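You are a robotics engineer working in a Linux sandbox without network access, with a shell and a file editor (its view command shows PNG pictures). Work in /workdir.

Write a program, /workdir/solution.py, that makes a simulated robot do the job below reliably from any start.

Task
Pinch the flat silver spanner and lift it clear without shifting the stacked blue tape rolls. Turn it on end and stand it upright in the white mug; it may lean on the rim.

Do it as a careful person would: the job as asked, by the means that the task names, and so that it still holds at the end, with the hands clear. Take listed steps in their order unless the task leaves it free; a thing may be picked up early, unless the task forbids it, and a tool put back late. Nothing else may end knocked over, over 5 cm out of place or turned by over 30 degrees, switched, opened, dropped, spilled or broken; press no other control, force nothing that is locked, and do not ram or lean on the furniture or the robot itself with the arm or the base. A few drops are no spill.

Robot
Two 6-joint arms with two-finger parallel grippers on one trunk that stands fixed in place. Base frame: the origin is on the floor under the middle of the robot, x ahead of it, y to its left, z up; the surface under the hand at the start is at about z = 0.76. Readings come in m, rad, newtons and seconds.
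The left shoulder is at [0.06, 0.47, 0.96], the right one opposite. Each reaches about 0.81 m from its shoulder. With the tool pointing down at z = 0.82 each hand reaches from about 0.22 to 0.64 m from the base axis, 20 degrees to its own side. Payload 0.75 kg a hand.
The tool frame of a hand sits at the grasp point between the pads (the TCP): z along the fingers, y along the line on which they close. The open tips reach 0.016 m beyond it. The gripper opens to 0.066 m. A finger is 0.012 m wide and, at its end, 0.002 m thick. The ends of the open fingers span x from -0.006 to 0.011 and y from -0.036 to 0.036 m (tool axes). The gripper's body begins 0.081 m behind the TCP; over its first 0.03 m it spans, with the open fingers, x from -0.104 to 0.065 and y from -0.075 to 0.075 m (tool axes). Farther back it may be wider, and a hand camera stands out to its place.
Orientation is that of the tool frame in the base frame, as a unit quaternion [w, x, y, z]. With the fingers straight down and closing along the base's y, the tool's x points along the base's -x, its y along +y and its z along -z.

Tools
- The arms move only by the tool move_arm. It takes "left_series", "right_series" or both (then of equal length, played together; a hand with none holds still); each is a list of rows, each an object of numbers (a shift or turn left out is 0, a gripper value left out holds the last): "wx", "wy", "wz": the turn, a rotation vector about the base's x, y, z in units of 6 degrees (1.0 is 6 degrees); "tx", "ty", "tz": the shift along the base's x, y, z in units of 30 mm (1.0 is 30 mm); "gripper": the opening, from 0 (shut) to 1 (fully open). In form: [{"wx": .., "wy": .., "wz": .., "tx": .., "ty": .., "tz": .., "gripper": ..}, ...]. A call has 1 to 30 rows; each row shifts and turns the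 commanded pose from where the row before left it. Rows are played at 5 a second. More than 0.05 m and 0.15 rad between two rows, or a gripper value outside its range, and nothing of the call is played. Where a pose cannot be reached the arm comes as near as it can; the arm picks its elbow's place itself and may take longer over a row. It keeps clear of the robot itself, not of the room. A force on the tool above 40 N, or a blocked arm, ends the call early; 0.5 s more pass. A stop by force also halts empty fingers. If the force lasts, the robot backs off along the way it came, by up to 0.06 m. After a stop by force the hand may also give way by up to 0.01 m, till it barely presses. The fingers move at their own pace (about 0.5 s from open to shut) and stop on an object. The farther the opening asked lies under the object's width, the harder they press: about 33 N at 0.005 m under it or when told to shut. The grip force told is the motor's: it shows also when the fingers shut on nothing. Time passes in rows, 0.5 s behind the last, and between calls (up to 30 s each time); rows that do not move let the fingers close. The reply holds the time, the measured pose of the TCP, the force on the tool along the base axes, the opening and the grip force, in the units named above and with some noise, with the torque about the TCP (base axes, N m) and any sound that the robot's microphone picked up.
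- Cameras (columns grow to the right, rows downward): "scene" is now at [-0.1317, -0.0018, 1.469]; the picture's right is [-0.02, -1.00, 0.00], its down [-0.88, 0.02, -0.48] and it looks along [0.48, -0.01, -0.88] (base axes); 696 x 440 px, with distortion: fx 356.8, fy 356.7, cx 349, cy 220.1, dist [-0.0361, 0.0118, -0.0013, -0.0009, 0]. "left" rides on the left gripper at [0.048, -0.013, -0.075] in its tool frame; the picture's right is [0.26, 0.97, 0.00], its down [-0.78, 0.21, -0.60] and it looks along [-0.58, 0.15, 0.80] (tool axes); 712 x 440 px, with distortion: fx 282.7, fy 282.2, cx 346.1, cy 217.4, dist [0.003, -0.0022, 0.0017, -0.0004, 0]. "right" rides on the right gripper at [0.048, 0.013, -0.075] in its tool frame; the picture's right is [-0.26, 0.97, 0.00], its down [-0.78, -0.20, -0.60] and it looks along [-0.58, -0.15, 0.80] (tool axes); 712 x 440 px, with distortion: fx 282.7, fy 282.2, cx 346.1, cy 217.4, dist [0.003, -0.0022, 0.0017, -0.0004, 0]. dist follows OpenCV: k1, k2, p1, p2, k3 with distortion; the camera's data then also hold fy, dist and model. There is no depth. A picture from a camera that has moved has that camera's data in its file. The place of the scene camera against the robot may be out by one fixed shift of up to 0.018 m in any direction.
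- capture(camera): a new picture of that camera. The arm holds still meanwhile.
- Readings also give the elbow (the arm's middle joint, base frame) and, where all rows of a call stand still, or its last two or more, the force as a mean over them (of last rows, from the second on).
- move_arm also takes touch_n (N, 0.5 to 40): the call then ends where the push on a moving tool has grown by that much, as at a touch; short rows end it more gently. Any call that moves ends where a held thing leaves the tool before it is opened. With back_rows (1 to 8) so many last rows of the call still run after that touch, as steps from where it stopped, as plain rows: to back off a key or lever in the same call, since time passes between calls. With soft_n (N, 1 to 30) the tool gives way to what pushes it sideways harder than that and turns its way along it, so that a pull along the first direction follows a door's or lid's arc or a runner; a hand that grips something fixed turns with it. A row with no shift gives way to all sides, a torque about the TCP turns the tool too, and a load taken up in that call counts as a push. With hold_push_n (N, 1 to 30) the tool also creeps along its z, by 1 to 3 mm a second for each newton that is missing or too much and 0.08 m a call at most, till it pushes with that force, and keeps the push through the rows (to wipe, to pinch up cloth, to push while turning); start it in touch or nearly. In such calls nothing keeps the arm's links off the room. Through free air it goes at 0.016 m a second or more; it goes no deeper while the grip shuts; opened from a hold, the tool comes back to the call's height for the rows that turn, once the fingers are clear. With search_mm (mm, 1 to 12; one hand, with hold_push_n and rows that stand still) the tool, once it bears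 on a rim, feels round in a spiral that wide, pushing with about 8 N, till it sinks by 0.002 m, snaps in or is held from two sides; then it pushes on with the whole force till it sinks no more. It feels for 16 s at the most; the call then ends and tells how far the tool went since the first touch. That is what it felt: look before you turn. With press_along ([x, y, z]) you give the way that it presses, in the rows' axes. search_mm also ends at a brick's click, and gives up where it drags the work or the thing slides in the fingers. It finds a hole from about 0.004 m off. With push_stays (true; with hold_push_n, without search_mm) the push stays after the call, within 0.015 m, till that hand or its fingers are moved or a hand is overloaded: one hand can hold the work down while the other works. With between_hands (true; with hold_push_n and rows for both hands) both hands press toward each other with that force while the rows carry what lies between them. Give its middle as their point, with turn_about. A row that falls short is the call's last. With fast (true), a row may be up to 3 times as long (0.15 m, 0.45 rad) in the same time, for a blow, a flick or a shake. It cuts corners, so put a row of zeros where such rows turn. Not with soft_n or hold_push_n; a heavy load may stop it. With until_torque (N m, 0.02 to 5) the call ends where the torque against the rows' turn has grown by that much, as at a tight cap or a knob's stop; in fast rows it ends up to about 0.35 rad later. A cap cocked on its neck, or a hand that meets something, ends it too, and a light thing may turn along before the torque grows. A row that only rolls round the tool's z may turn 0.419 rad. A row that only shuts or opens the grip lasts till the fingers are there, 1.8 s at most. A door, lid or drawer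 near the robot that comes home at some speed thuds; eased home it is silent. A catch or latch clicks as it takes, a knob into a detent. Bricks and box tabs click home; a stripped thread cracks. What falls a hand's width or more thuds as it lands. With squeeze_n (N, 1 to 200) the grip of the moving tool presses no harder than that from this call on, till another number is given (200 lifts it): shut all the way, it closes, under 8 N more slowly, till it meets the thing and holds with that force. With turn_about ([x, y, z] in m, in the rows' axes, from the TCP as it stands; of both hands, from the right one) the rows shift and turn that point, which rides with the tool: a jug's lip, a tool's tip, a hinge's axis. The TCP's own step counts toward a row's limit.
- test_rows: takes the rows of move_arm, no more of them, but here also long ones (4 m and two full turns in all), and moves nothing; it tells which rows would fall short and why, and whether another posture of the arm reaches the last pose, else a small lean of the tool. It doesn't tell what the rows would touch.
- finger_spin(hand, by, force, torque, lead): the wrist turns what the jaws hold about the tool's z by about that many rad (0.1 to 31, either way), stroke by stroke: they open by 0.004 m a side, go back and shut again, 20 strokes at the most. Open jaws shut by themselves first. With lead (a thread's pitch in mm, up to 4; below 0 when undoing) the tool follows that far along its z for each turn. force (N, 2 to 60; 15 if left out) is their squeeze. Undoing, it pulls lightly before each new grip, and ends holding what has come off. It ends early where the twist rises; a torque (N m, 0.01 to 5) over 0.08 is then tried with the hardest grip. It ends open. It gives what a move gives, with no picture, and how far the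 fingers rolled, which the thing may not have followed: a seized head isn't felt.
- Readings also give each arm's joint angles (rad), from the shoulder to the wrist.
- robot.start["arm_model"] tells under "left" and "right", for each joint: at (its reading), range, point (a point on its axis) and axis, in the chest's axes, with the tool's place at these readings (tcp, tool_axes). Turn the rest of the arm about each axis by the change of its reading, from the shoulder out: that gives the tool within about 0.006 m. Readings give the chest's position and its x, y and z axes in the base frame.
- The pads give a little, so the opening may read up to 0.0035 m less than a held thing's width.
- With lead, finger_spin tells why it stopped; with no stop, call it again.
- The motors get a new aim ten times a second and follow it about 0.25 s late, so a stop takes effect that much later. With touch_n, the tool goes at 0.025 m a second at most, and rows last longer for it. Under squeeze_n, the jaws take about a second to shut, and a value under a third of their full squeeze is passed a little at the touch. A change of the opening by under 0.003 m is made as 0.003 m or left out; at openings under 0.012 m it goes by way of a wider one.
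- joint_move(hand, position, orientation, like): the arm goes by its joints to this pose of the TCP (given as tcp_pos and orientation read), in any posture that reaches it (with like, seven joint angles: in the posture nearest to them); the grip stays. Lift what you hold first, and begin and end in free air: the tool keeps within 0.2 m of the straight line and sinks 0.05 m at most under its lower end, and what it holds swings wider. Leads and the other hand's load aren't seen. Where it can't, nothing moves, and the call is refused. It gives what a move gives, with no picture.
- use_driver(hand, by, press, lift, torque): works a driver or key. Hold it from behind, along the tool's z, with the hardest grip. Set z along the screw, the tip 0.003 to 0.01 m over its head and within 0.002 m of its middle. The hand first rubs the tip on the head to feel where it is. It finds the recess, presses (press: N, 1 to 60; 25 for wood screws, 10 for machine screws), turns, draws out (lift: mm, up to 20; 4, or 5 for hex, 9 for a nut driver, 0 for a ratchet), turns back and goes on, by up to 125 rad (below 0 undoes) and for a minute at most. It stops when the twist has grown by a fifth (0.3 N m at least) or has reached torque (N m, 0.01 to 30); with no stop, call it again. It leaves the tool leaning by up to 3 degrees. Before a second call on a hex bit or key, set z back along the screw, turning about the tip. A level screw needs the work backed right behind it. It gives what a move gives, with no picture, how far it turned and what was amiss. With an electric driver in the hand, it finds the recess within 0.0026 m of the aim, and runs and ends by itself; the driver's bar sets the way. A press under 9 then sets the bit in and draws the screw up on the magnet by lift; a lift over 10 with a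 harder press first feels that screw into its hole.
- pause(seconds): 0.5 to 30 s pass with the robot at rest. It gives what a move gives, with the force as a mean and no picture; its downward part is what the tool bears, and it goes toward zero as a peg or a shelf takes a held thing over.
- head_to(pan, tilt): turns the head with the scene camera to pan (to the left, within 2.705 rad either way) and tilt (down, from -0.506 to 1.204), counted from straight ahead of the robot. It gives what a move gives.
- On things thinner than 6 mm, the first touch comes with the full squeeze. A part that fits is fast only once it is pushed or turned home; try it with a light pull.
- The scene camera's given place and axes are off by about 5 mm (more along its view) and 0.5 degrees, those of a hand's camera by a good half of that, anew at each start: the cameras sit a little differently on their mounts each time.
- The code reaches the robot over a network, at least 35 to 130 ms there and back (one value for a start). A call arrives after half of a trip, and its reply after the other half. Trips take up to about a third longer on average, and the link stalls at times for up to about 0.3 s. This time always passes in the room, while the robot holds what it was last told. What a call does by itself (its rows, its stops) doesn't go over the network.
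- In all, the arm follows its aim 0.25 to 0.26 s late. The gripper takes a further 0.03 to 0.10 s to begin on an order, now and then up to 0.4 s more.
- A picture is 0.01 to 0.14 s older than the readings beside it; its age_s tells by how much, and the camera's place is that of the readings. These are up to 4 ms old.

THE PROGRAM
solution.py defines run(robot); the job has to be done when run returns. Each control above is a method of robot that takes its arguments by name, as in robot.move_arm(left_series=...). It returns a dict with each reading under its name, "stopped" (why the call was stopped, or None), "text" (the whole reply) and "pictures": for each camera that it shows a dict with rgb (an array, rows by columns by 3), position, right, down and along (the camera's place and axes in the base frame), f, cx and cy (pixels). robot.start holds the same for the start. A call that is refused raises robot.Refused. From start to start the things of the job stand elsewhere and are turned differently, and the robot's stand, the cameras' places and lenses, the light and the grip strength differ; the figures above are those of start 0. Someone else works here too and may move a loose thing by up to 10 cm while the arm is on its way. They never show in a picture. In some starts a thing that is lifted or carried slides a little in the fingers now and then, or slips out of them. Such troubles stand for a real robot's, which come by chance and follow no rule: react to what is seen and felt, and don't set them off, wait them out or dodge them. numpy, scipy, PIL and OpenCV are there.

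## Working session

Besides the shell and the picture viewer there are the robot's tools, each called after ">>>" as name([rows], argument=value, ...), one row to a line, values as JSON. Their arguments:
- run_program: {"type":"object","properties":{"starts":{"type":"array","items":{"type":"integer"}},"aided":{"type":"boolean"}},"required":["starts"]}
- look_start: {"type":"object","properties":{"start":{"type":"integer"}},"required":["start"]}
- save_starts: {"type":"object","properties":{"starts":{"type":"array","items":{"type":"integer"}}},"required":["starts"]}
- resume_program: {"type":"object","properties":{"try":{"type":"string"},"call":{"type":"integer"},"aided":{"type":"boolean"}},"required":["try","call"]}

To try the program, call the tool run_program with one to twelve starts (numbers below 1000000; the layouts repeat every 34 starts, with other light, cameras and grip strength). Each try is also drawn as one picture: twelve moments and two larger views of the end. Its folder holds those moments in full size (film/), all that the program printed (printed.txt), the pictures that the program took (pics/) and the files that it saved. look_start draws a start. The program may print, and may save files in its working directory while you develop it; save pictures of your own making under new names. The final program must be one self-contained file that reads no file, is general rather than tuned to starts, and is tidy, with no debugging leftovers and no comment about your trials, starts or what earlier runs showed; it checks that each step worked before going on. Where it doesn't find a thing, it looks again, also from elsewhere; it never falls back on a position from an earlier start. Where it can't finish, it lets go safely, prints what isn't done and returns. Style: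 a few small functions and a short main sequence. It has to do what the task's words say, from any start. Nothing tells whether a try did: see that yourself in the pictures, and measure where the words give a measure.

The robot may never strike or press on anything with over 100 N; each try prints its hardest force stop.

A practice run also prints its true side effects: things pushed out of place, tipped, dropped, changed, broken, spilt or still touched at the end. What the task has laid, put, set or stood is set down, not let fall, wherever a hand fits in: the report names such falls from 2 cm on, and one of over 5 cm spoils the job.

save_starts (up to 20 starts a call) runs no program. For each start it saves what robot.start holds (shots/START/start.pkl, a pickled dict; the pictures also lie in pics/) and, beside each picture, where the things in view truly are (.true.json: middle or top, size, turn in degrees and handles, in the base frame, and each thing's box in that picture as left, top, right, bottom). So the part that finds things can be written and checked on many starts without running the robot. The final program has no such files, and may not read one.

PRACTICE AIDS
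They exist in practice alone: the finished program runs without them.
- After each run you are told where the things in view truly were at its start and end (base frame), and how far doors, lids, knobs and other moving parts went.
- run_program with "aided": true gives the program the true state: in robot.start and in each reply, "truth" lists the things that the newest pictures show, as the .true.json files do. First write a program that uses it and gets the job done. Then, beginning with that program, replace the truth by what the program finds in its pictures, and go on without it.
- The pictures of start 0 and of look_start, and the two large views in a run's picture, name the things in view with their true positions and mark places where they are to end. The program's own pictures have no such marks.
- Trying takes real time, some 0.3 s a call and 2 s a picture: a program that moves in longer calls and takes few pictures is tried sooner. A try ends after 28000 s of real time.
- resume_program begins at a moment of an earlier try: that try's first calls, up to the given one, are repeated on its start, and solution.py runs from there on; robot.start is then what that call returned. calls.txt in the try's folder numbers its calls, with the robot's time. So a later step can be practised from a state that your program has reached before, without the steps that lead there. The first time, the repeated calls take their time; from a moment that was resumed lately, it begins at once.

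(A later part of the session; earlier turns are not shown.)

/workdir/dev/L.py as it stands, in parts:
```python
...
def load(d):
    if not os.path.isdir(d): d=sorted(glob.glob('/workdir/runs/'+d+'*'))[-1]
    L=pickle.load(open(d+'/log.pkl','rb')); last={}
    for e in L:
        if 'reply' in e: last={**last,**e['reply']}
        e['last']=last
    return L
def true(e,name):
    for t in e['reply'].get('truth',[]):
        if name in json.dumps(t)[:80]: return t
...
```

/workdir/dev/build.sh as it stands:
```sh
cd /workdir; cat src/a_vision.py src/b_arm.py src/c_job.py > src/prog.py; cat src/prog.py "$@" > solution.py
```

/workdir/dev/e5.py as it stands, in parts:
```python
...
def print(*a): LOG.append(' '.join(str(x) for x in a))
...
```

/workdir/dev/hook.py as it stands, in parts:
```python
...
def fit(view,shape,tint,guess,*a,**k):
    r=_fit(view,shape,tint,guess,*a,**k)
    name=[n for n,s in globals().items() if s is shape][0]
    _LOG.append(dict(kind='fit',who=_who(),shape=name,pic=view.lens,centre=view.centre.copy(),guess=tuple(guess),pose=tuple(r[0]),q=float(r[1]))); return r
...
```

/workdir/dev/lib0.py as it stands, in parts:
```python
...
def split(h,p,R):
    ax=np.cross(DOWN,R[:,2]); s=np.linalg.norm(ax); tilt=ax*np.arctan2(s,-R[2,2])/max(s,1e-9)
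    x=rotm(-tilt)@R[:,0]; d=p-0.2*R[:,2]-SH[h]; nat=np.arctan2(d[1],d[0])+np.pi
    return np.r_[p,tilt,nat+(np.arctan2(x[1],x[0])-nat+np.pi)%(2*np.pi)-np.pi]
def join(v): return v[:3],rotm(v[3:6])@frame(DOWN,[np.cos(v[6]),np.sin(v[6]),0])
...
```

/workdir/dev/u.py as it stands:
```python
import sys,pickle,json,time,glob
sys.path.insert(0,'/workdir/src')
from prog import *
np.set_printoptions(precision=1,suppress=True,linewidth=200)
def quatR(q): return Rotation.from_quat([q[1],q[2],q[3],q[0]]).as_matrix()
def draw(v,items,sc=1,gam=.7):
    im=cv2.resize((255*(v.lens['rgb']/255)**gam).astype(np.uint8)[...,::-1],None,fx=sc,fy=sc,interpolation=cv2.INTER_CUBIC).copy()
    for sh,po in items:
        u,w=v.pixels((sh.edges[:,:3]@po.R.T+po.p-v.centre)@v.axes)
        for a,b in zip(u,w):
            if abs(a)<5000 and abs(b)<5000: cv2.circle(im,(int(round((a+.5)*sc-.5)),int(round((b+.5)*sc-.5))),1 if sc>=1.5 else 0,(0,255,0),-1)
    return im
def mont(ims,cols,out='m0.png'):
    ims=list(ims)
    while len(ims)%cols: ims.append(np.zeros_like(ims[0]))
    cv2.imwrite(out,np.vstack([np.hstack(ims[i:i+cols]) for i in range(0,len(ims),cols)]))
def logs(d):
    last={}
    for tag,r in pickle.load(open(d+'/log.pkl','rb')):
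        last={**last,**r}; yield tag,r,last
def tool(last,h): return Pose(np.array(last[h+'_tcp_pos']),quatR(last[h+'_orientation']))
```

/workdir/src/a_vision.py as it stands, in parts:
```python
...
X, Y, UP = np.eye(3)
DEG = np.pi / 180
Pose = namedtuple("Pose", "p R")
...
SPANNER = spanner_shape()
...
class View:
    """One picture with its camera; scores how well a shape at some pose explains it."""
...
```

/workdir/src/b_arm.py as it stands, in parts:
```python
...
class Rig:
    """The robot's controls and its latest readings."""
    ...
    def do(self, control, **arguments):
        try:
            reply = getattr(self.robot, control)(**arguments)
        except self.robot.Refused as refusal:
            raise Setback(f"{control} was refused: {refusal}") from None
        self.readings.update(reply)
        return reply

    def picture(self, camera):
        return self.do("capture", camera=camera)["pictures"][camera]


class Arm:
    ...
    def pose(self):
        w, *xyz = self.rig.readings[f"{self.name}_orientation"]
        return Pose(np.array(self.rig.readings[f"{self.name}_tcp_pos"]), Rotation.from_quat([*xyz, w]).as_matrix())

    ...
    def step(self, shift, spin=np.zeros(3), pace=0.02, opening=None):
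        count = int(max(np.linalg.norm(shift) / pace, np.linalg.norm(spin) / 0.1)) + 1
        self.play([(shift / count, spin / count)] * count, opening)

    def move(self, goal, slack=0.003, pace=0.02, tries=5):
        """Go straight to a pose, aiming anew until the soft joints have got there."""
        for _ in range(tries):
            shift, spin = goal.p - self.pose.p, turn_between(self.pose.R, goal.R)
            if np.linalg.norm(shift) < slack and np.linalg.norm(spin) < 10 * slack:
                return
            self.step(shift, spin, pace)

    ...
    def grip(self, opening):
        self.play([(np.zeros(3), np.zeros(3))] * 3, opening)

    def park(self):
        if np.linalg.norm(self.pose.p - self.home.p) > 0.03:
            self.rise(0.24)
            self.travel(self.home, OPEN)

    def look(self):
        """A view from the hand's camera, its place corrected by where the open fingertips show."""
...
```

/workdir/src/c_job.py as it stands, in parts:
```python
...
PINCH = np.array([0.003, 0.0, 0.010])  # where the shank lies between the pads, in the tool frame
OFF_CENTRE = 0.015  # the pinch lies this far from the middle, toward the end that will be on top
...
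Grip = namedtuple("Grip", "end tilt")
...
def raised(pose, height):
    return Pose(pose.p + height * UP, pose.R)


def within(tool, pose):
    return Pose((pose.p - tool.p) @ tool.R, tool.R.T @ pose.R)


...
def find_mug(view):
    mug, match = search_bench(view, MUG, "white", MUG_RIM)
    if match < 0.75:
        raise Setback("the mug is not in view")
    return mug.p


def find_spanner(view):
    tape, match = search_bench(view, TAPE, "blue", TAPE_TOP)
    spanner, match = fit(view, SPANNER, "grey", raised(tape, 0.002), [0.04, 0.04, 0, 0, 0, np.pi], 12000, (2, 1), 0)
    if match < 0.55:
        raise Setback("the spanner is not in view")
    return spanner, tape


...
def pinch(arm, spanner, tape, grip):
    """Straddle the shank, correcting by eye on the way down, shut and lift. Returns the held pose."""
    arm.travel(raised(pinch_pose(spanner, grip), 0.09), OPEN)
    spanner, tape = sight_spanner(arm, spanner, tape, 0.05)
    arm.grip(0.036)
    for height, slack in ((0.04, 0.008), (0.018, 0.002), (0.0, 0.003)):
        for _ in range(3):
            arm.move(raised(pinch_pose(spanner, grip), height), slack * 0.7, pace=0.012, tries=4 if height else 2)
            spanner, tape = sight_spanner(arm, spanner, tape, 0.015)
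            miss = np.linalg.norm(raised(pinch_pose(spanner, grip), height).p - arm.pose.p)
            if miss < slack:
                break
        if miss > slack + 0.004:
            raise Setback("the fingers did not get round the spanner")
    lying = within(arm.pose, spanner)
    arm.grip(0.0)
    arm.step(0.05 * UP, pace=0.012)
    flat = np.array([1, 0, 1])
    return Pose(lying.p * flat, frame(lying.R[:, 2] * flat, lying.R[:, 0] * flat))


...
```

View /workdir/m0.png

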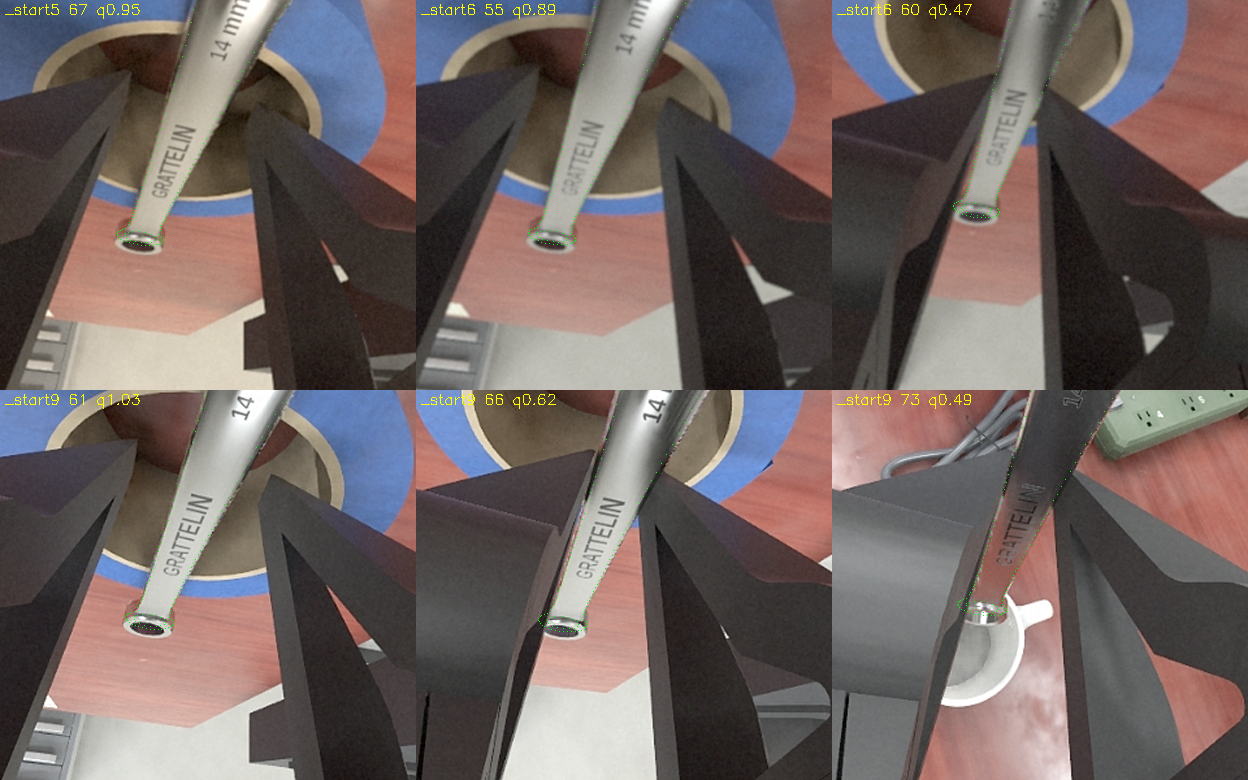

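```bash
cd /workdir && cat > dev/e6.py <<'EOF'

def _run(robot):
    global OFF_CENTRE
    rig = Rig(robot); rig.do("head_to", pan=0.0, tilt=0.9)
    for arm in rig.arms: arm.park()
    view = View(rig.picture("scene"))
    rim, (spanner, tape) = find_mug(view), find_spanner(view)
    arm = rig.arms[0]
    _DEV['truth']=0
    def tr():
        t=[t for t in rig.do('capture',camera='scene')['truth'] if 'spanner' in t['name']]
        return np.array(t[0]['centre']) if t else np.zeros(3)
    for end,tilt,z,off in [(-1,20,.002,.015),(-1,20,.006,.015),(-1,20,.010,.015),(-1,20,-.003,.015),(-1,20,.006,0),(-1,20,.006,-.015),(-1,8,.006,.015),(-1,32,.006,.015)]:
        PINCH[2]=z; OFF_CENTRE=off; grip=Grip(end,tilt*DEG); out=f'{end} t{tilt} z{z*1e3:.0f} o{off*1e3:.0f}: '
        try:
            held=pinch(arm,spanner,tape,grip)
            g=[e for e in _LOG if e['kind']=='move_arm' and 'grip' in e['who'].split('/')][-1]['reply']
            out+=f"aim{(held.p*1e3).round()[::2]} w{g['left_grip_width']*1e3:.1f} F{g['left_grasp_force']:.0f} dz{(arm.pose.p[2]-g['left_tcp_pos'][2])*1e3:.0f}/{(tr()[2]-.812)*1e3:.0f}"
            for k in range(2):
                view,tool=arm.look(),arm.pose
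                seen,m=fit(view,SPANNER,None,Pose(tool.p+tool.R@held.p,tool.R@held.R),[0.015,0.002,0.012,0.08,0.6,0.1],6000,pull=0.04)
                s=within(tool,seen)
                out+=f" | w{arm.width*1e3:.1f} q{m:.2f} {(s.p*1e3).round()[::2]} t{np.arcsin(end*s.R[2,0])/DEG:.0f}"
                if k==0:
                    arm.step(.04*UP); arm.step(-.04*UP)
            arm.move(Pose(np.array(g['left_tcp_pos'])+.002*UP,tool.R),pace=.012,tries=3)
            arm.grip(.036); arm.step(.06*UP)
        except Setback as s:
            out+=' '+str(s)[-75:-40]; arm.grip(.036); arm.step(.04*UP)
        print(out)
EOF
sh dev/build.sh dev/hook.py dev/e6.py
```

```text
(no output)
```

>>> run_program(starts=[5,9], aided=true)

```text
start 5: the program ran to its end; ended at 243 s after 271 calls; force stops 0; side effects: masking tape was pushed out of place; picture: runs/014_start5/film.png
truly, at the start (base frame, m): 14 mm spanner middle [0.38, 0.12, 0.812], turned -90.0 degrees; mug top [0.4, -0.1, 0.767], turned -90.0 degrees; mug middle [0.4, -0.118, 0.807], turned -90.0 degrees; masking tape middle [0.38, 0.12, 0.797], turned -90.0 degrees; masking tape middle [0.38, 0.12, 0.772], turned -90.0 degrees; test box switch middle [0.509, 0.1, 0.812], turned to -12.0 degrees (shut -12.0, open 12.0); black test button middle [0.54, 0.122, 0.812], slid to -0.0 (shut 0.0, open 0.002); red reset button middle [0.54, 0.083, 0.812], slid to -0.0 (shut 0.0, open 0.002); front test outlet middle [0.517, 0.033, 0.801], slid to -0.0 (shut 0.0, open 0.0); power strip cord middle [0.568, -0.18, 0.772]; twist tie middle [0.578, -0.187, 0.776]; cross screwdriver middle [0.5, 0.32, 0.775], turned -96.0 degrees; rear test outlet middle [0.571, 0.033, 0.801], slid to -0.0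 (shut 0.0, open 0.0); power strip switch middle [0.584, -0.332, 0.8], turned to -12.0 degrees (shut -12.0, open 12.0); steel washer middle [0.58, 0.22, 0.761], turned -33.0 degrees; number 4 strip outlet middle [0.56, -0.368, 0.789], slid to -0.0 (shut 0.0, open 0.0)
truly, at the end (base frame, m): 14 mm spanner middle [0.256, 0.185, 0.764], turned -102.0 degrees; mug top [0.4, -0.1, 0.767], turned -90.0 degrees; masking tape middle [0.332, 0.149, 0.792], turned -100.0 degrees; masking tape middle [0.38, 0.121, 0.772], turned -90.0 degrees; mug middle [0.4, -0.118, 0.807], turned -90.0 degrees; cross screwdriver middle [0.5, 0.32, 0.775], turned -96.0 degrees; rear test outlet middle [0.571, 0.033, 0.801], slid to -0.0 (shut 0.0, open 0.0); steel nut middle [0.6, 0.29, 0.764], turned -59.0 degrees; steel washer middle [0.635, 0.32, 0.761], turned -81.0 degrees; marker pen middle [0.58, 0.45, 0.769], turned -10.0 degrees; power strip cord middle [0.568, -0.18, 0.772]; number 4 strip outlet middle [0.56, -0.368, 0.789], slid to -0.0 (shut 0.0, open 0.0); number 5 strip outlet middle [0.571, -0.439, 0.789], slid to -0.0 (shut 0.0, open 0.0); power strip switch middle [0.584, -0.332, 0.8], turned to -12.0 degrees (shut -12.0, open 12.0); number 6 strip outlet middle [0.581, -0.51, 0.789], slid to -0.0 (shut 0.0, open 0.0); power strip middle [0.599, -0.432, 0.779], turned -82.0 degrees
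truly, parts that move: test box switch turns from -12 (shut) to 12 (open) degrees: -12 at the start, -12 to -12 on the way, -12 at the end; black test button slides from 0 (shut) to 2 (open) mm: -0 at the start, -0 to -0 on the way, -0 at the end; red reset button slides from 0 (shut) to 2 (open) mm: -0 at the start, -0 to -0 on the way, -0 at the end; front test outlet slides from 0 (shut) to 0 (open) mm: -0 at the start, -0 to -0 on the way, -0 at the end; rear test outlet slides from 0 (shut) to 0 (open) mm: -0 at the start, -0 to -0 on the way, -0 at the end; power strip switch turns from -12 (shut) to 12 (open) degrees: -12 at the start, -12 to -12 on the way, -12 at the end; number 4 strip outlet slides from 0 (shut) to 0 (open) mm: -0 at the start, -0 to -0 on the way, -0 at the end; number 5 strip outlet slides from 0 (shut) to 0 (open) mm: -0 at the start, -0 to -0 on the way, -0 at the end
-1 t20 z2 o15: aim[-12.   6.] w12.2 F26 dz31/32 | w12.2 q0.49 [-12.   3.] t21 | w12.1 q0.49 [-12.   4.] t20
-1 t20 z6 o15:  ): the held thing left the tool; th
-1 t20 z10 o15: aim[-16.  14.] w14.5 F26 dz36/36 | w14.5 q0.50 [-14.  13.] t20 | w14.5 q0.55 [-14.  14.] t20
-1 t20 z-3 o15: aim[-9. -0.] w10.6 F26 dz31/32 | w10.6 q0.50 [-7. -3.] t20 | w10.6 q0.52 [-8. -3.] t20
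-1 t20 z6 o0: aim[2. 8.] w13.7 F26 dz29/30 | w13.7 q0.52 [3. 7.] t19 ): the held thing left the tool; th
-1 t20 z6 o-15:  t
-1 t8 z6 o15: aim[-11.   6.] w12.4 F26 dz30/31 | w12.4 q0.50 [-12.   5.] t9 | w12.4 q0.52 [-5.  1.] t11
-1 t32 z6 o15:

start 9: the program ran to its end; ended at 205 s after 210 calls; force stops 1, the hardest at 40 N; side effects: none; picture: runs/014_start9/film.png
truly, at the start (base frame, m): 14 mm spanner middle [0.38, 0.12, 0.812], turned -90.0 degrees; mug top [0.4, -0.1, 0.767], turned -90.0 degrees; masking tape middle [0.38, 0.12, 0.797], turned -90.0 degrees; mug middle [0.4, -0.118, 0.807], turned -90.0 degrees; masking tape middle [0.38, 0.12, 0.772], turned -90.0 degrees; test box switch middle [0.509, 0.1, 0.812], turned to -12.0 degrees (shut -12.0, open 12.0); black test button middle [0.54, 0.122, 0.812], slid to -0.0 (shut 0.0, open 0.002); front test outlet middle [0.517, 0.033, 0.801], slid to -0.0 (shut 0.0, open 0.0); cross screwdriver middle [0.5, 0.32, 0.775], turned -96.0 degrees; rear test outlet middle [0.571, 0.033, 0.801], slid to -0.0 (shut 0.0, open 0.0); steel washer middle [0.58, 0.22, 0.761], turned -33.0 degrees; steel nut middle [0.6, 0.29, 0.764], turned -59.0 degrees; steel nut middle [0.625, 0.25, 0.764], turned -33.0 degrees; power strip cord middle [0.568, -0.18, 0.772]; twist tie middle [0.578, -0.187, 0.776]; steel washer middle [0.635, 0.32, 0.761], turned -81.0 degrees
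truly, at the end (base frame, m): 14 mm spanner middle [0.359, 0.14, 0.813], turned -92.0 degrees; mug top [0.4, -0.1, 0.767], turned -90.0 degrees; masking tape middle [0.376, 0.13, 0.797], turned -92.0 degrees; masking tape middle [0.38, 0.121, 0.772], turned -90.0 degrees; mug middle [0.4, -0.118, 0.807], turned -90.0 degrees; steel washer middle [0.58, 0.22, 0.761], turned -33.0 degrees; cross screwdriver middle [0.5, 0.32, 0.775], turned -96.0 degrees; steel washer middle [0.635, 0.32, 0.761], turned -81.0 degrees; power strip cord middle [0.568, -0.18, 0.772]; marker pen middle [0.58, 0.45, 0.769], turned -10.0 degrees; number 4 strip outlet middle [0.56, -0.368, 0.789], slid to -0.0 (shut 0.0, open 0.0); number 5 strip outlet middle [0.571, -0.439, 0.789], slid to -0.0 (shut 0.0, open 0.0); power strip switch middle [0.585, -0.332, 0.8], turned to -12.0 degrees (shut -12.0, open 12.0); number 6 strip outlet middle [0.581, -0.509, 0.789], slid to -0.0 (shut 0.0, open 0.0); lid middle [0.8, 0.16, 0.837], turned -90.0 degrees; flashlight middle [0.71, 0.4, 0.782], turned -78.0 degrees
truly, parts that move: test box switch turns from -12 (shut) to 12 (open) degrees: -12 at the start, -12 to -12 on the way, -12 at the end; black test button slides from 0 (shut) to 2 (open) mm: -0 at the start, -0 to -0 on the way, -0 at the end; front test outlet slides from 0 (shut) to 0 (open) mm: -0 at the start, -0 to -0 on the way, -0 at the end; rear test outlet slides from 0 (shut) to 0 (open) mm: -0 at the start, -0 to -0 on the way, -0 at the end; power strip switch turns from -12 (shut) to 12 (open) degrees: -12 at the start, -12 to -12 on the way, -12 at the end; number 4 strip outlet slides from 0 (shut) to 0 (open) mm: -0 at the start, -0 to -0 on the way, -0 at the end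; number 1 strip outlet slides from 0 (shut) to 0 (open) mm: -0 at the start, -0 to -0 on the way, -0 at the end; number 5 strip outlet slides from 0 (shut) to 0 (open) mm: -0 at the start, -0 to -0 on the way, -0 at the end
-1 t20 z2 o15: aim[-10.   7.] w12.2 F33 dz26/27 | w12.2 q0.60 [-9.  4.] t21 | w12.2 q0.60 [-9.  5.] t21
-1 t20 z6 o15: aim[-11.  12.] w13.8 F33 dz25/26 | w13.8 q0.58 [-9.  9.] t20 | w13.8 q0.57 [-8.  9.] t19
-1 t20 z10 o15: aim[-11.  14.] w13.9 F33 dz25/26 | w13.9 q0.58 [-9. 12.] t20 | w13.9 q0.59 [-9. 12.] t20
-1 t20 z-3 o15: aim[-10.   2.] w11.2 F33 dz31/32 | w11.2 q0.57 [-9.  1.] t20 | w11.2 q0.57 [-10.   2.] t20
-1 t20 z6 o0: aim[3. 7.] w13.4 F33 dz27/28 | w13.4 q0.59 [2. 4.] t20 | w13.4 q0.61 [0. 6.] t20
-1 t20 z6 o-15: aim[16.  3.] w13.4 F33 dz26/26 | w13.4 q0.60 [14.  1.] t21 | w13.4 q0.57 [14.  2.] t21
-1 t8 z6 o15: aim[-13.   8.] w12.9 F33 dz26/26 | w12.9 q0.29 [-1. 18.] t0 ): the held thing left the tool; th
-1 t32 z6 o15:  adings are from after the stop); th
```

```bash
cd /workdir/dev && cat > q1.py <<'EOF'
from L import *
for s in sys.argv[1:]:
    L=load(s); show=set()
    for i,e in enumerate(L):
        if e['kind']=='move_arm' and e['reply']['stopped']: show|=set(range(i-7,i+2))
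    for i in sorted(show):
        e=L[i]; r=e.get('reply'); T=tool(e['last'],'left')
        if e['kind']=='move_arm': print(s[-1],i,'%.1fs'%r['time'],e['who'][-22:],len(e['args']['left_series']),(T.p*1000).round().astype(int),'w%.1f'%(r['left_grip_width']*1000),r['left_grasp_force'],np.round(r['left_wrist_force']).astype(int),(r['stopped'] or '')[:70], [l for l in r['text'].split('\n') if 'sound' in l.lower()])
        elif e['kind']=='fit' and e['shape']=='SPANNER':
            w=within(T,Pose(*e['pose'])); print(s[-1],i,'  fit q%.2f'%e['q'],w.p*1e3,(w.R[:,0]*100).round())
        elif e['kind']=='capture' and 'truth' in r and true(e,'spanner'): t=true(e,'spanner'); print(s[-1],i,'  true',t['centre'],t['yaw'],t['tilt'])
EOF
OMP_NUM_THREADS=1 python3 q1.py 014_start5 014_start9
```

```text
5 92   fit q0.95 [-10.2   3.2  17.1] [ 95.   1. -33.]
5 93 57.9s move/step/play 1 [383 103 822] w36.0 0.0 [ 3 -5  4]  []
5 94   true [0.378, 0.121, 0.812] -90.0 1
5 96   fit q0.93 [-9.6  1.7 11.4] [ 94.   1. -34.]
5 97 60.1s grip/play 3 [383 104 820] w13.8 26.6 [-1  3  4]  []
5 98 62.3s step/play 5 [379 108 848] w0.0 19.8 [0 0 0] stopped in row 5 (left hand): the held thing left the tool; the comman []
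5 99 63.7s play 3 [379 108 848] w36.0 0.0 [0 0 0]  []
5 260   fit q0.96 [2.  1.  7.9] [ 94.   1. -34.]
5 261 156.0s grip/play 3 [372 118 822] w13.7 25.6 [-2  5  4]  []
5 262 157.6s step/play 5 [369 124 851] w13.7 25.2 [-2  3 -8]  []
5 263   true [0.364, 0.127, 0.842] -92.0 3
5 264   true [0.364, 0.127, 0.842] -92.0 3
5 265   fit q0.52 [3.1 0.2 7.3] [ 94.   1. -33.]
5 266 159.3s play 3 [370 122 892] w13.7 26.5 [-3  3 -9]  []
5 267 160.4s play 3 [371 121 888] w0.0 19.9 [-8 12 -4] stopped in row 2 (left hand): the held thing left the tool; the comman []
5 268 161.8s play 3 [371 120 889] w36.0 0.1 [-8 12 -3]  []
9 275   fit q0.96 [-13.2  -0.4   7.6] [ 99.  -0. -14.]
9 276 178.6s grip/play 3 [370 119 816] w12.9 33.4 [-2  2  6]  []
9 277 180.3s step/play 5 [364 125 843] w12.9 33.1 [ -2   3 -10]  []
9 278   true [0.364, 0.136, 0.838] -90.0 17
9 279   true [0.363, 0.14, 0.814] -92.0 13
9 280   fit q0.29 [-1.   0.1 17.9] [100.   4.  -1.]
9 281 181.9s play 3 [364 125 847] w0.0 25.5 [ 4 -3  1] stopped in row 1 (left hand): the held thing left the tool; the comman []
9 282 183.3s play 3 [364 125 847] w36.0 0.1 [ 3 -5  1]  []
9 307   fit q0.97 [-6.8  2.9 19.3] [ 86.  -0. -52.]
9 308 199.5s move/step/play 1 [360 126 823] w35.4 0.0 [ 3 -1 18]  []
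9 309 200.3s move/step/play 1 [360 126 823] w35.4 0.1 [ 1  2 23]  []
9 310   true [0.359, 0.14, 0.813] -91.0 3
9 312   fit q0.97 [-8.1  3.  19.7] [ 85.   1. -52.]
9 313 201.6s move/step/play 1 [360 126 823] w35.4 0.0 [-2  8 27]  []
9 314 202.7s move/step/play 1 [360 126 823] w36.0 0.0 [ 0 -3  1] stopped in row 1 (left hand): the force on the tool passed its limit a []
9 315 203.9s play 3 [360 126 823] w36.0 0.1 [ 0 -1  1]  []
```

```bash
cd /workdir/dev && python3 - <<'EOF'
from u import *
for d in sorted(glob.glob('/workdir/runs/01[012]_*')):
    try:
        out=[]; on=False
        for tag,r,last in logs(d):
            w=last.get('left_grip_width',1)
            if w<0.02:
                t=[t for t in r.get('truth',[]) if 'spanner' in t['name']]
                if 'left_grip_width' in r: out.append('%.0fs:%.1f'%(r['time'],w*1e3))
                elif t: out.append('[t%d/h%d]'%(t[0]['tilt'],np.arccos(-tool(last,'left').R[2,2])/DEG))
        print(d[-11:],' '.join(out)[:520])
    except Exception as e: print(d,e)
EOF
```

```text
/010_start1 15s:17.0 [t2/h27] [t2/h27] 16s:17.0 [t32/h26] [t32/h26] 18s:17.0 [t34/h28] [t34/h28] 24s:17.0 24s:17.0 [t148/h80] [t148/h80] 25s:17.0 26s:17.0 [t148/h79] [t148/h79] 28s:17.0 29s:17.0 [t149/h80] [t149/h80] 31s:17.0 [t148/h79] [t148/h79] 32s:17.0 33s:17.0 34s:17.0 35s:17.0 36s:17.0 [t151/h80] [t151/h80] 37s:17.0 [t151/h80] 38s:17.0 [t151/h80] 38s:17.0 [t151/h80]
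/011_start1 12s:10.5 [t0/h0] [t0/h0] 14s:10.5 15s:10.5 [t1/h0] [t1/h0] 16s:10.5 [t1/h0] [t1/h0] 22s:10.2 [t75/h76] [t75/h76] 23s:10.2 24s:10.2 [t81/h81] [t81/h81] 25s:10.2 26s:10.2 [t81/h81] [t81/h81] 32s:9.6 [t1/h1] [t1/h1] 34s:8.1 34s:8.1 35s:8.1 [t3/h0] [t3/h0] 37s:8.1 [t3/h0] 45s:0.0 [t1/h1] [t1/h1] 47s:0.0 [t1/h1] [t1/h1]
/011_start2 14s:10.3 [t2/h0] [t2/h0] 16s:10.3 17s:10.3 [t2/h0] [t2/h0] 18s:10.3 [t2/h0] [t2/h0] 24s:10.3 [t79/h79] [t79/h79] 25s:10.3 26s:10.3 [t81/h81] [t81/h81] 27s:10.3 28s:10.3 [t81/h81] [t81/h81] 35s:10.3 [t3/h1] [t3/h1] 37s:10.3 38s:10.3 38s:10.3 [t2/h0] [t2/h0] 40s:10.3 [t3/h0] 49s:0.0 [t1/h0] [t1/h0] 51s:0.0 [t1/h0] [t1/h0]
/011_start3 13s:11.7 [t2/h0] [t2/h0] 15s:11.7 16s:11.7 [t7/h0] [t7/h0] 18s:11.2 [t11/h0] [t11/h0] 24s:11.0 [t86/h79] [t86/h79] 25s:11.0 26s:11.0 [t89/h81] [t89/h81] 27s:11.0 28s:11.0 [t89/h81] [t89/h81] 34s:10.8 [t21/h2] [t21/h2] 36s:10.8 37s:10.8 38s:10.8 39s:10.8 [t20/h0] [t20/h0] 40s:10.8 [t20/h0] 49s:0.0 [t1/h0] [t1/h0] 52s:0.0 [t1/h0] [t1/h0]
/011_start4 15s:11.0 [t1/h0] [t1/h0] 17s:11.0 [t3/h2] [t3/h2] 18s:11.0 [t1/h0] [t1/h0] 24s:11.0 [t78/h78] [t78/h78] 25s:11.0 26s:11.0 [t81/h81] [t81/h81] 27s:11.0 28s:11.0 [t81/h81] [t81/h81] 34s:10.6 [t9/h2] [t9/h2] 36s:10.6 36s:10.6 37s:10.6 [t6/h0] [t6/h0] 39s:10.6 [t7/h0] 47s:0.0 [t1/h0] [t1/h0] 49s:0.0 [t1/h1] [t1/h1]
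012_start10 14s:12.6 [t3/h15] [t3/h15] 15s:12.6 16s:12.6 [t4/h14] [t4/h14] 19s:12.6 [t4/h14] [t4/h14] 22s:12.6 [t4/h14] [t4/h14] 24s:12.6 [t4/h14] [t4/h14] 28s:12.6 [t48/h40] [t48/h40] 31s:12.6 32s:12.6 32s:12.6 33s:12.6 34s:12.6 [t74/h58] [t74/h58] 35s:12.6 36s:12.6 37s:12.6 38s:12.6 38s:12.6 [t74/h58] [t74/h58] 39s:12.6 40s:12.6 41s:12.6 42s:12.6 42s:12.6 [t74/h58] [t74/h58] 44s:12.6 45s:12.6 46s:12.6 47s:12.6 48s:12.6 [t75/h59] [t75/h59] 49s:12.2 50s:11.8 51s:11.8 52s:11.8 52s:11.8 [t74/h59] [t74/h59] 54s:11.8 54s:11.8 55s:
/012_start5 17s:9.9 [t1/h14] [t1/h14] 18s:9.8 [t1/h13] [t1/h13] 21s:9.8 [t1/h13] [t1/h13] 24s:9.8 [t2/h13] [t2/h13] 26s:12.8 [t52/h14] [t52/h14] 31s:12.8 [t109/h41] [t109/h41] 33s:12.8 34s:12.8 35s:12.8 35s:12.8 36s:12.8 [t113/h44] [t113/h44] 38s:12.8 39s:12.8 [t112/h43] [t112/h43] 40s:12.8 41s:12.8 [t113/h45] [t113/h45] 42s:12.8 43s:12.8 44s:12.8 45s:12.8 46s:12.8 [t113/h44] [t113/h44] 47s:12.8 48s:12.8 [t113/h44] [t113/h44] 49s:12.8 49s:12.8 50s:12.8 [t114/h45] [t114/h45]
/012_start6 14s:12.2 [t1/h15] [t1/h15] 15s:12.2 16s:12.2 [t1/h14] [t1/h14] 19s:12.2 [t1/h14] [t1/h14] 22s:12.2 [t1/h15] [t1/h15] 23s:12.2 [t1/h15] [t1/h15] 28s:12.2 [t77/h58] [t77/h58] 30s:12.2 [t80/h61] [t80/h61] 31s:12.2 32s:12.2 [t81/h62] [t81/h62] 33s:12.2 34s:12.2 34s:12.2 [t81/h61] [t81/h61] 36s:12.2 37s:12.2 [t81/h61] [t81/h61] 38s:12.2 [t82/h61] [t82/h61] 39s:12.2 39s:12.2 40s:12.2 [t81/h63] [t81/h63]
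/012_start7 16s:10.6 [t2/h14] [t2/h14] 18s:10.6 [t3/h13] [t3/h13] 20s:10.6 [t3/h13] [t3/h13] 23s:10.6 [t2/h13] [t2/h13] 25s:10.6 [t2/h14] [t2/h14] 30s:10.6 [t73/h57] [t73/h57] 32s:10.6 32s:10.6 33s:10.6 34s:10.6 35s:10.6 [t76/h60] [t76/h60] 37s:10.6 37s:10.6 38s:10.6 39s:10.6 [t76/h61] [t77/h61] 40s:10.6 41s:10.6 42s:10.6 [t77/h61] [t77/h61] 44s:10.6 44s:10.6 45s:10.6 46s:10.6 47s:10.6 [t76/h60] [t76/h60] 48s:10.6 49s:10.6 [t77/h61] [t77/h61] 50s:10.6 51s:10.6 52s:10.6 [t76/h62] [t75/h62]
/012_start8 14s:12.2 [t1/h15] [t1/h15] 15s:12.2 16s:12.2 [t1/h14] [t1/h14] 19s:12.2 [t1/h14] [t1/h14] 22s:12.2 [t1/h15] [t1/h15] 24s:12.2 [t1/h14] [t1/h14] 29s:12.2 [t72/h58] [t72/h58] 31s:12.2 [t76/h61] [t76/h61] 32s:12.2 33s:12.2 [t77/h62] [t77/h62] 34s:12.2 [t77/h62] [t77/h62] 36s:12.2 [t77/h62] [t77/h62] 37s:12.2 [t77/h61] [t77/h61] 38s:12.2 39s:12.2 39s:12.2 [t75/h62] [t75/h62]
/012_start9 15s:11.2 [t1/h14] [t1/h14] 17s:12.6 18s:12.6 [t37/h14] [t37/h14] 21s:12.6 [t37/h15] [t37/h15] 24s:12.6 [t37/h15] [t37/h15] 25s:12.6 [t38/h14] [t38/h14] 30s:12.2 [t97/h41] [t97/h41] 32s:12.2 33s:12.2 [t100/h45] [t100/h45] 35s:12.2 35s:12.2 36s:12.2 [t100/h44] [t100/h44] 38s:1.5 39s:1.4 39s:1.4 40s:1.4 [t91/h44] [t91/h44] [t91/h44]
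```

```bash
cd /workdir/dev && grep -n "OFF\|0\.01\|tilt" e5.py | head -12; python3 - <<'EOF'
from u import *
ims=[]
for d,ts in (('012_start5',(24,26,33)),('012_start9',(17,30,33))):
    ts=list(ts)
    for tag,r,last in logs('/workdir/runs/'+d):
        if ts and 'pictures' in r and 'left' in r['pictures'] and 'left_grip_width' not in r and last['time']>ts[0]-.6:
            ts.pop(0); im=draw(View(r['pictures']['left']),[],.8)[:,70:500].copy(); cv2.putText(im,'%s %.0fs'%(d,last['time']),(4,14),0,.5,(0,255,255),1); ims.append(im)
mont(ims,3,'/workdir/m0.png')
EOF
```

```text
13:    b.cap('left',tag); b.cap('scene',tag); print('TR',tag,b.last['time'],b.last['left_grip_width'],b.pose('left')[0],[[t.get(k) for k in('centre','yaw','tilt')] for t in b.truth('spanner')],[t['centre'] for t in b.truth('mug')],[(t['centre'],t['yaw']) for t in b.truth('tape') if t['centre'][2]>.79])
16:    t=b.truth('spanner')[0]; y,e=np.radians([t['yaw'],t['tilt']]); return np.array(t['centre'])+.092*np.array([np.cos(y)*np.cos(e),np.sin(y)*np.cos(e),-np.sin(e)])
24:    r=b.keep(robot.head_to(pan=0.0,tilt=0.85))
32:    b.go('left',t+[0,0.012,0.035],R); t,E=ring(b,'left',t); tr(b,'mid')
33:    b.go('left',t+[0,0.012,0.005],R,step=0.01,tol=.002); tr(b,'low')
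```

View /workdir/m0.png

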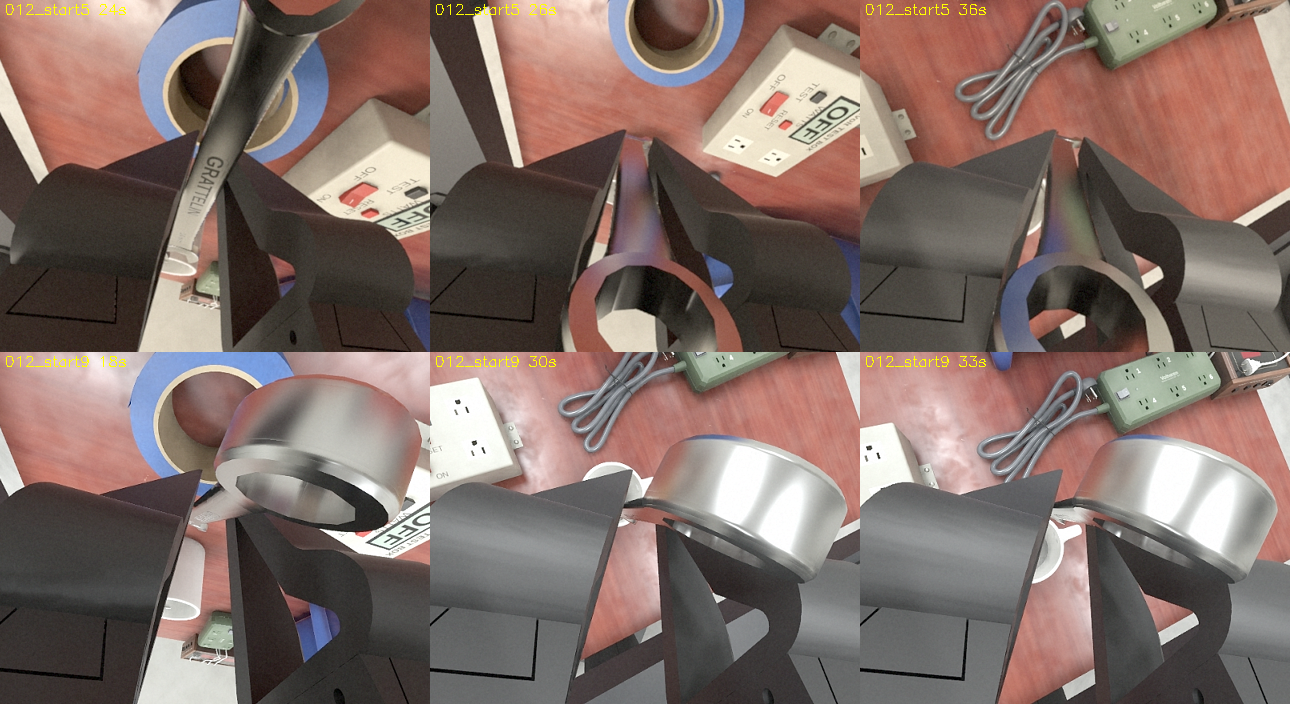

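```bash
cd /workdir && sed -i 's/arm.grip(0.036)/arm.grip(0.032)/' src/c_job.py && cat > dev/e6.py <<'EOF'

def _run(robot):
    global OFF_CENTRE
    rig = Rig(robot); rig.do("head_to", pan=0.0, tilt=0.9)
    for arm in rig.arms: arm.park()
    view = View(rig.picture("scene"))
    rim, (spanner, tape) = find_mug(view), find_spanner(view)
    arm = rig.arms[0]
    _DEV['truth']=0
    def tr():
        t=[t for t in robot.capture(camera='scene')['truth'] if 'spanner' in t['name']]
        return t[0] if t else dict(tilt=-1,centre=[0,0,0])
    for end,tilt,z,off in [(-1,16,-.002,.012),(-1,16,-.002,.006)]*3:
        PINCH[2]=z; OFF_CENTRE=off; grip=Grip(end,tilt*DEG); out=f'o{off*1e3:.0f}: '
        try:
            held=pinch(arm,spanner,tape,grip)
            g=[e for e in _LOG if e['kind']=='move_arm' and 'grip' in e['who'].split('/')][-1]['reply']
            T=Pose(*[e for e in _LOG if e['kind']=='fit' and e['shape']=='TAPE'][-1]['pose'])
            out+=f"aim{(held.p*1e3).round()[::2]} w{g['left_grip_width']*1e3:.1f}"; old=None
            for k in range(12):
                t=tr(); new=(round(arm.width*1e3,1),t['tilt'],round((t['centre'][2]-arm.pose.p[2])*1e3))
                if old is None or abs(new[0]-old[0])>.2 or abs(new[1]-old[1])>2 or abs(new[2]-old[2])>2:
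                    out+=f" {rig.readings['time']-g['time']:.0f}s:w{new[0]} t{new[1]} z{new[2]}"; old=new; arm.look()
                arm.step(.012*UP*(-1)**k+.012*Y*(-1)**(k//2),pace=.008)
            R=arm.pose.R; goal=Pose(T.p+.004*UP-R@held.p,R)
            arm.move(raised(goal,.02),pace=.012); arm.move(goal,pace=.012,tries=2)
            arm.grip(.032); arm.step(.06*UP)
        except Setback as s:
            out+=f" {rig.readings['time']-g['time']:.0f}s "+('LOST' if 'left the tool' in str(s) else str(s)[:50]); arm.grip(.032); arm.step(.04*UP)
            if abs(tr()['centre'][2]-.812)>.003: print(out); return
        print(out)
EOF
sh dev/build.sh dev/hook.py dev/e6.py
```

```text
(no output)
```

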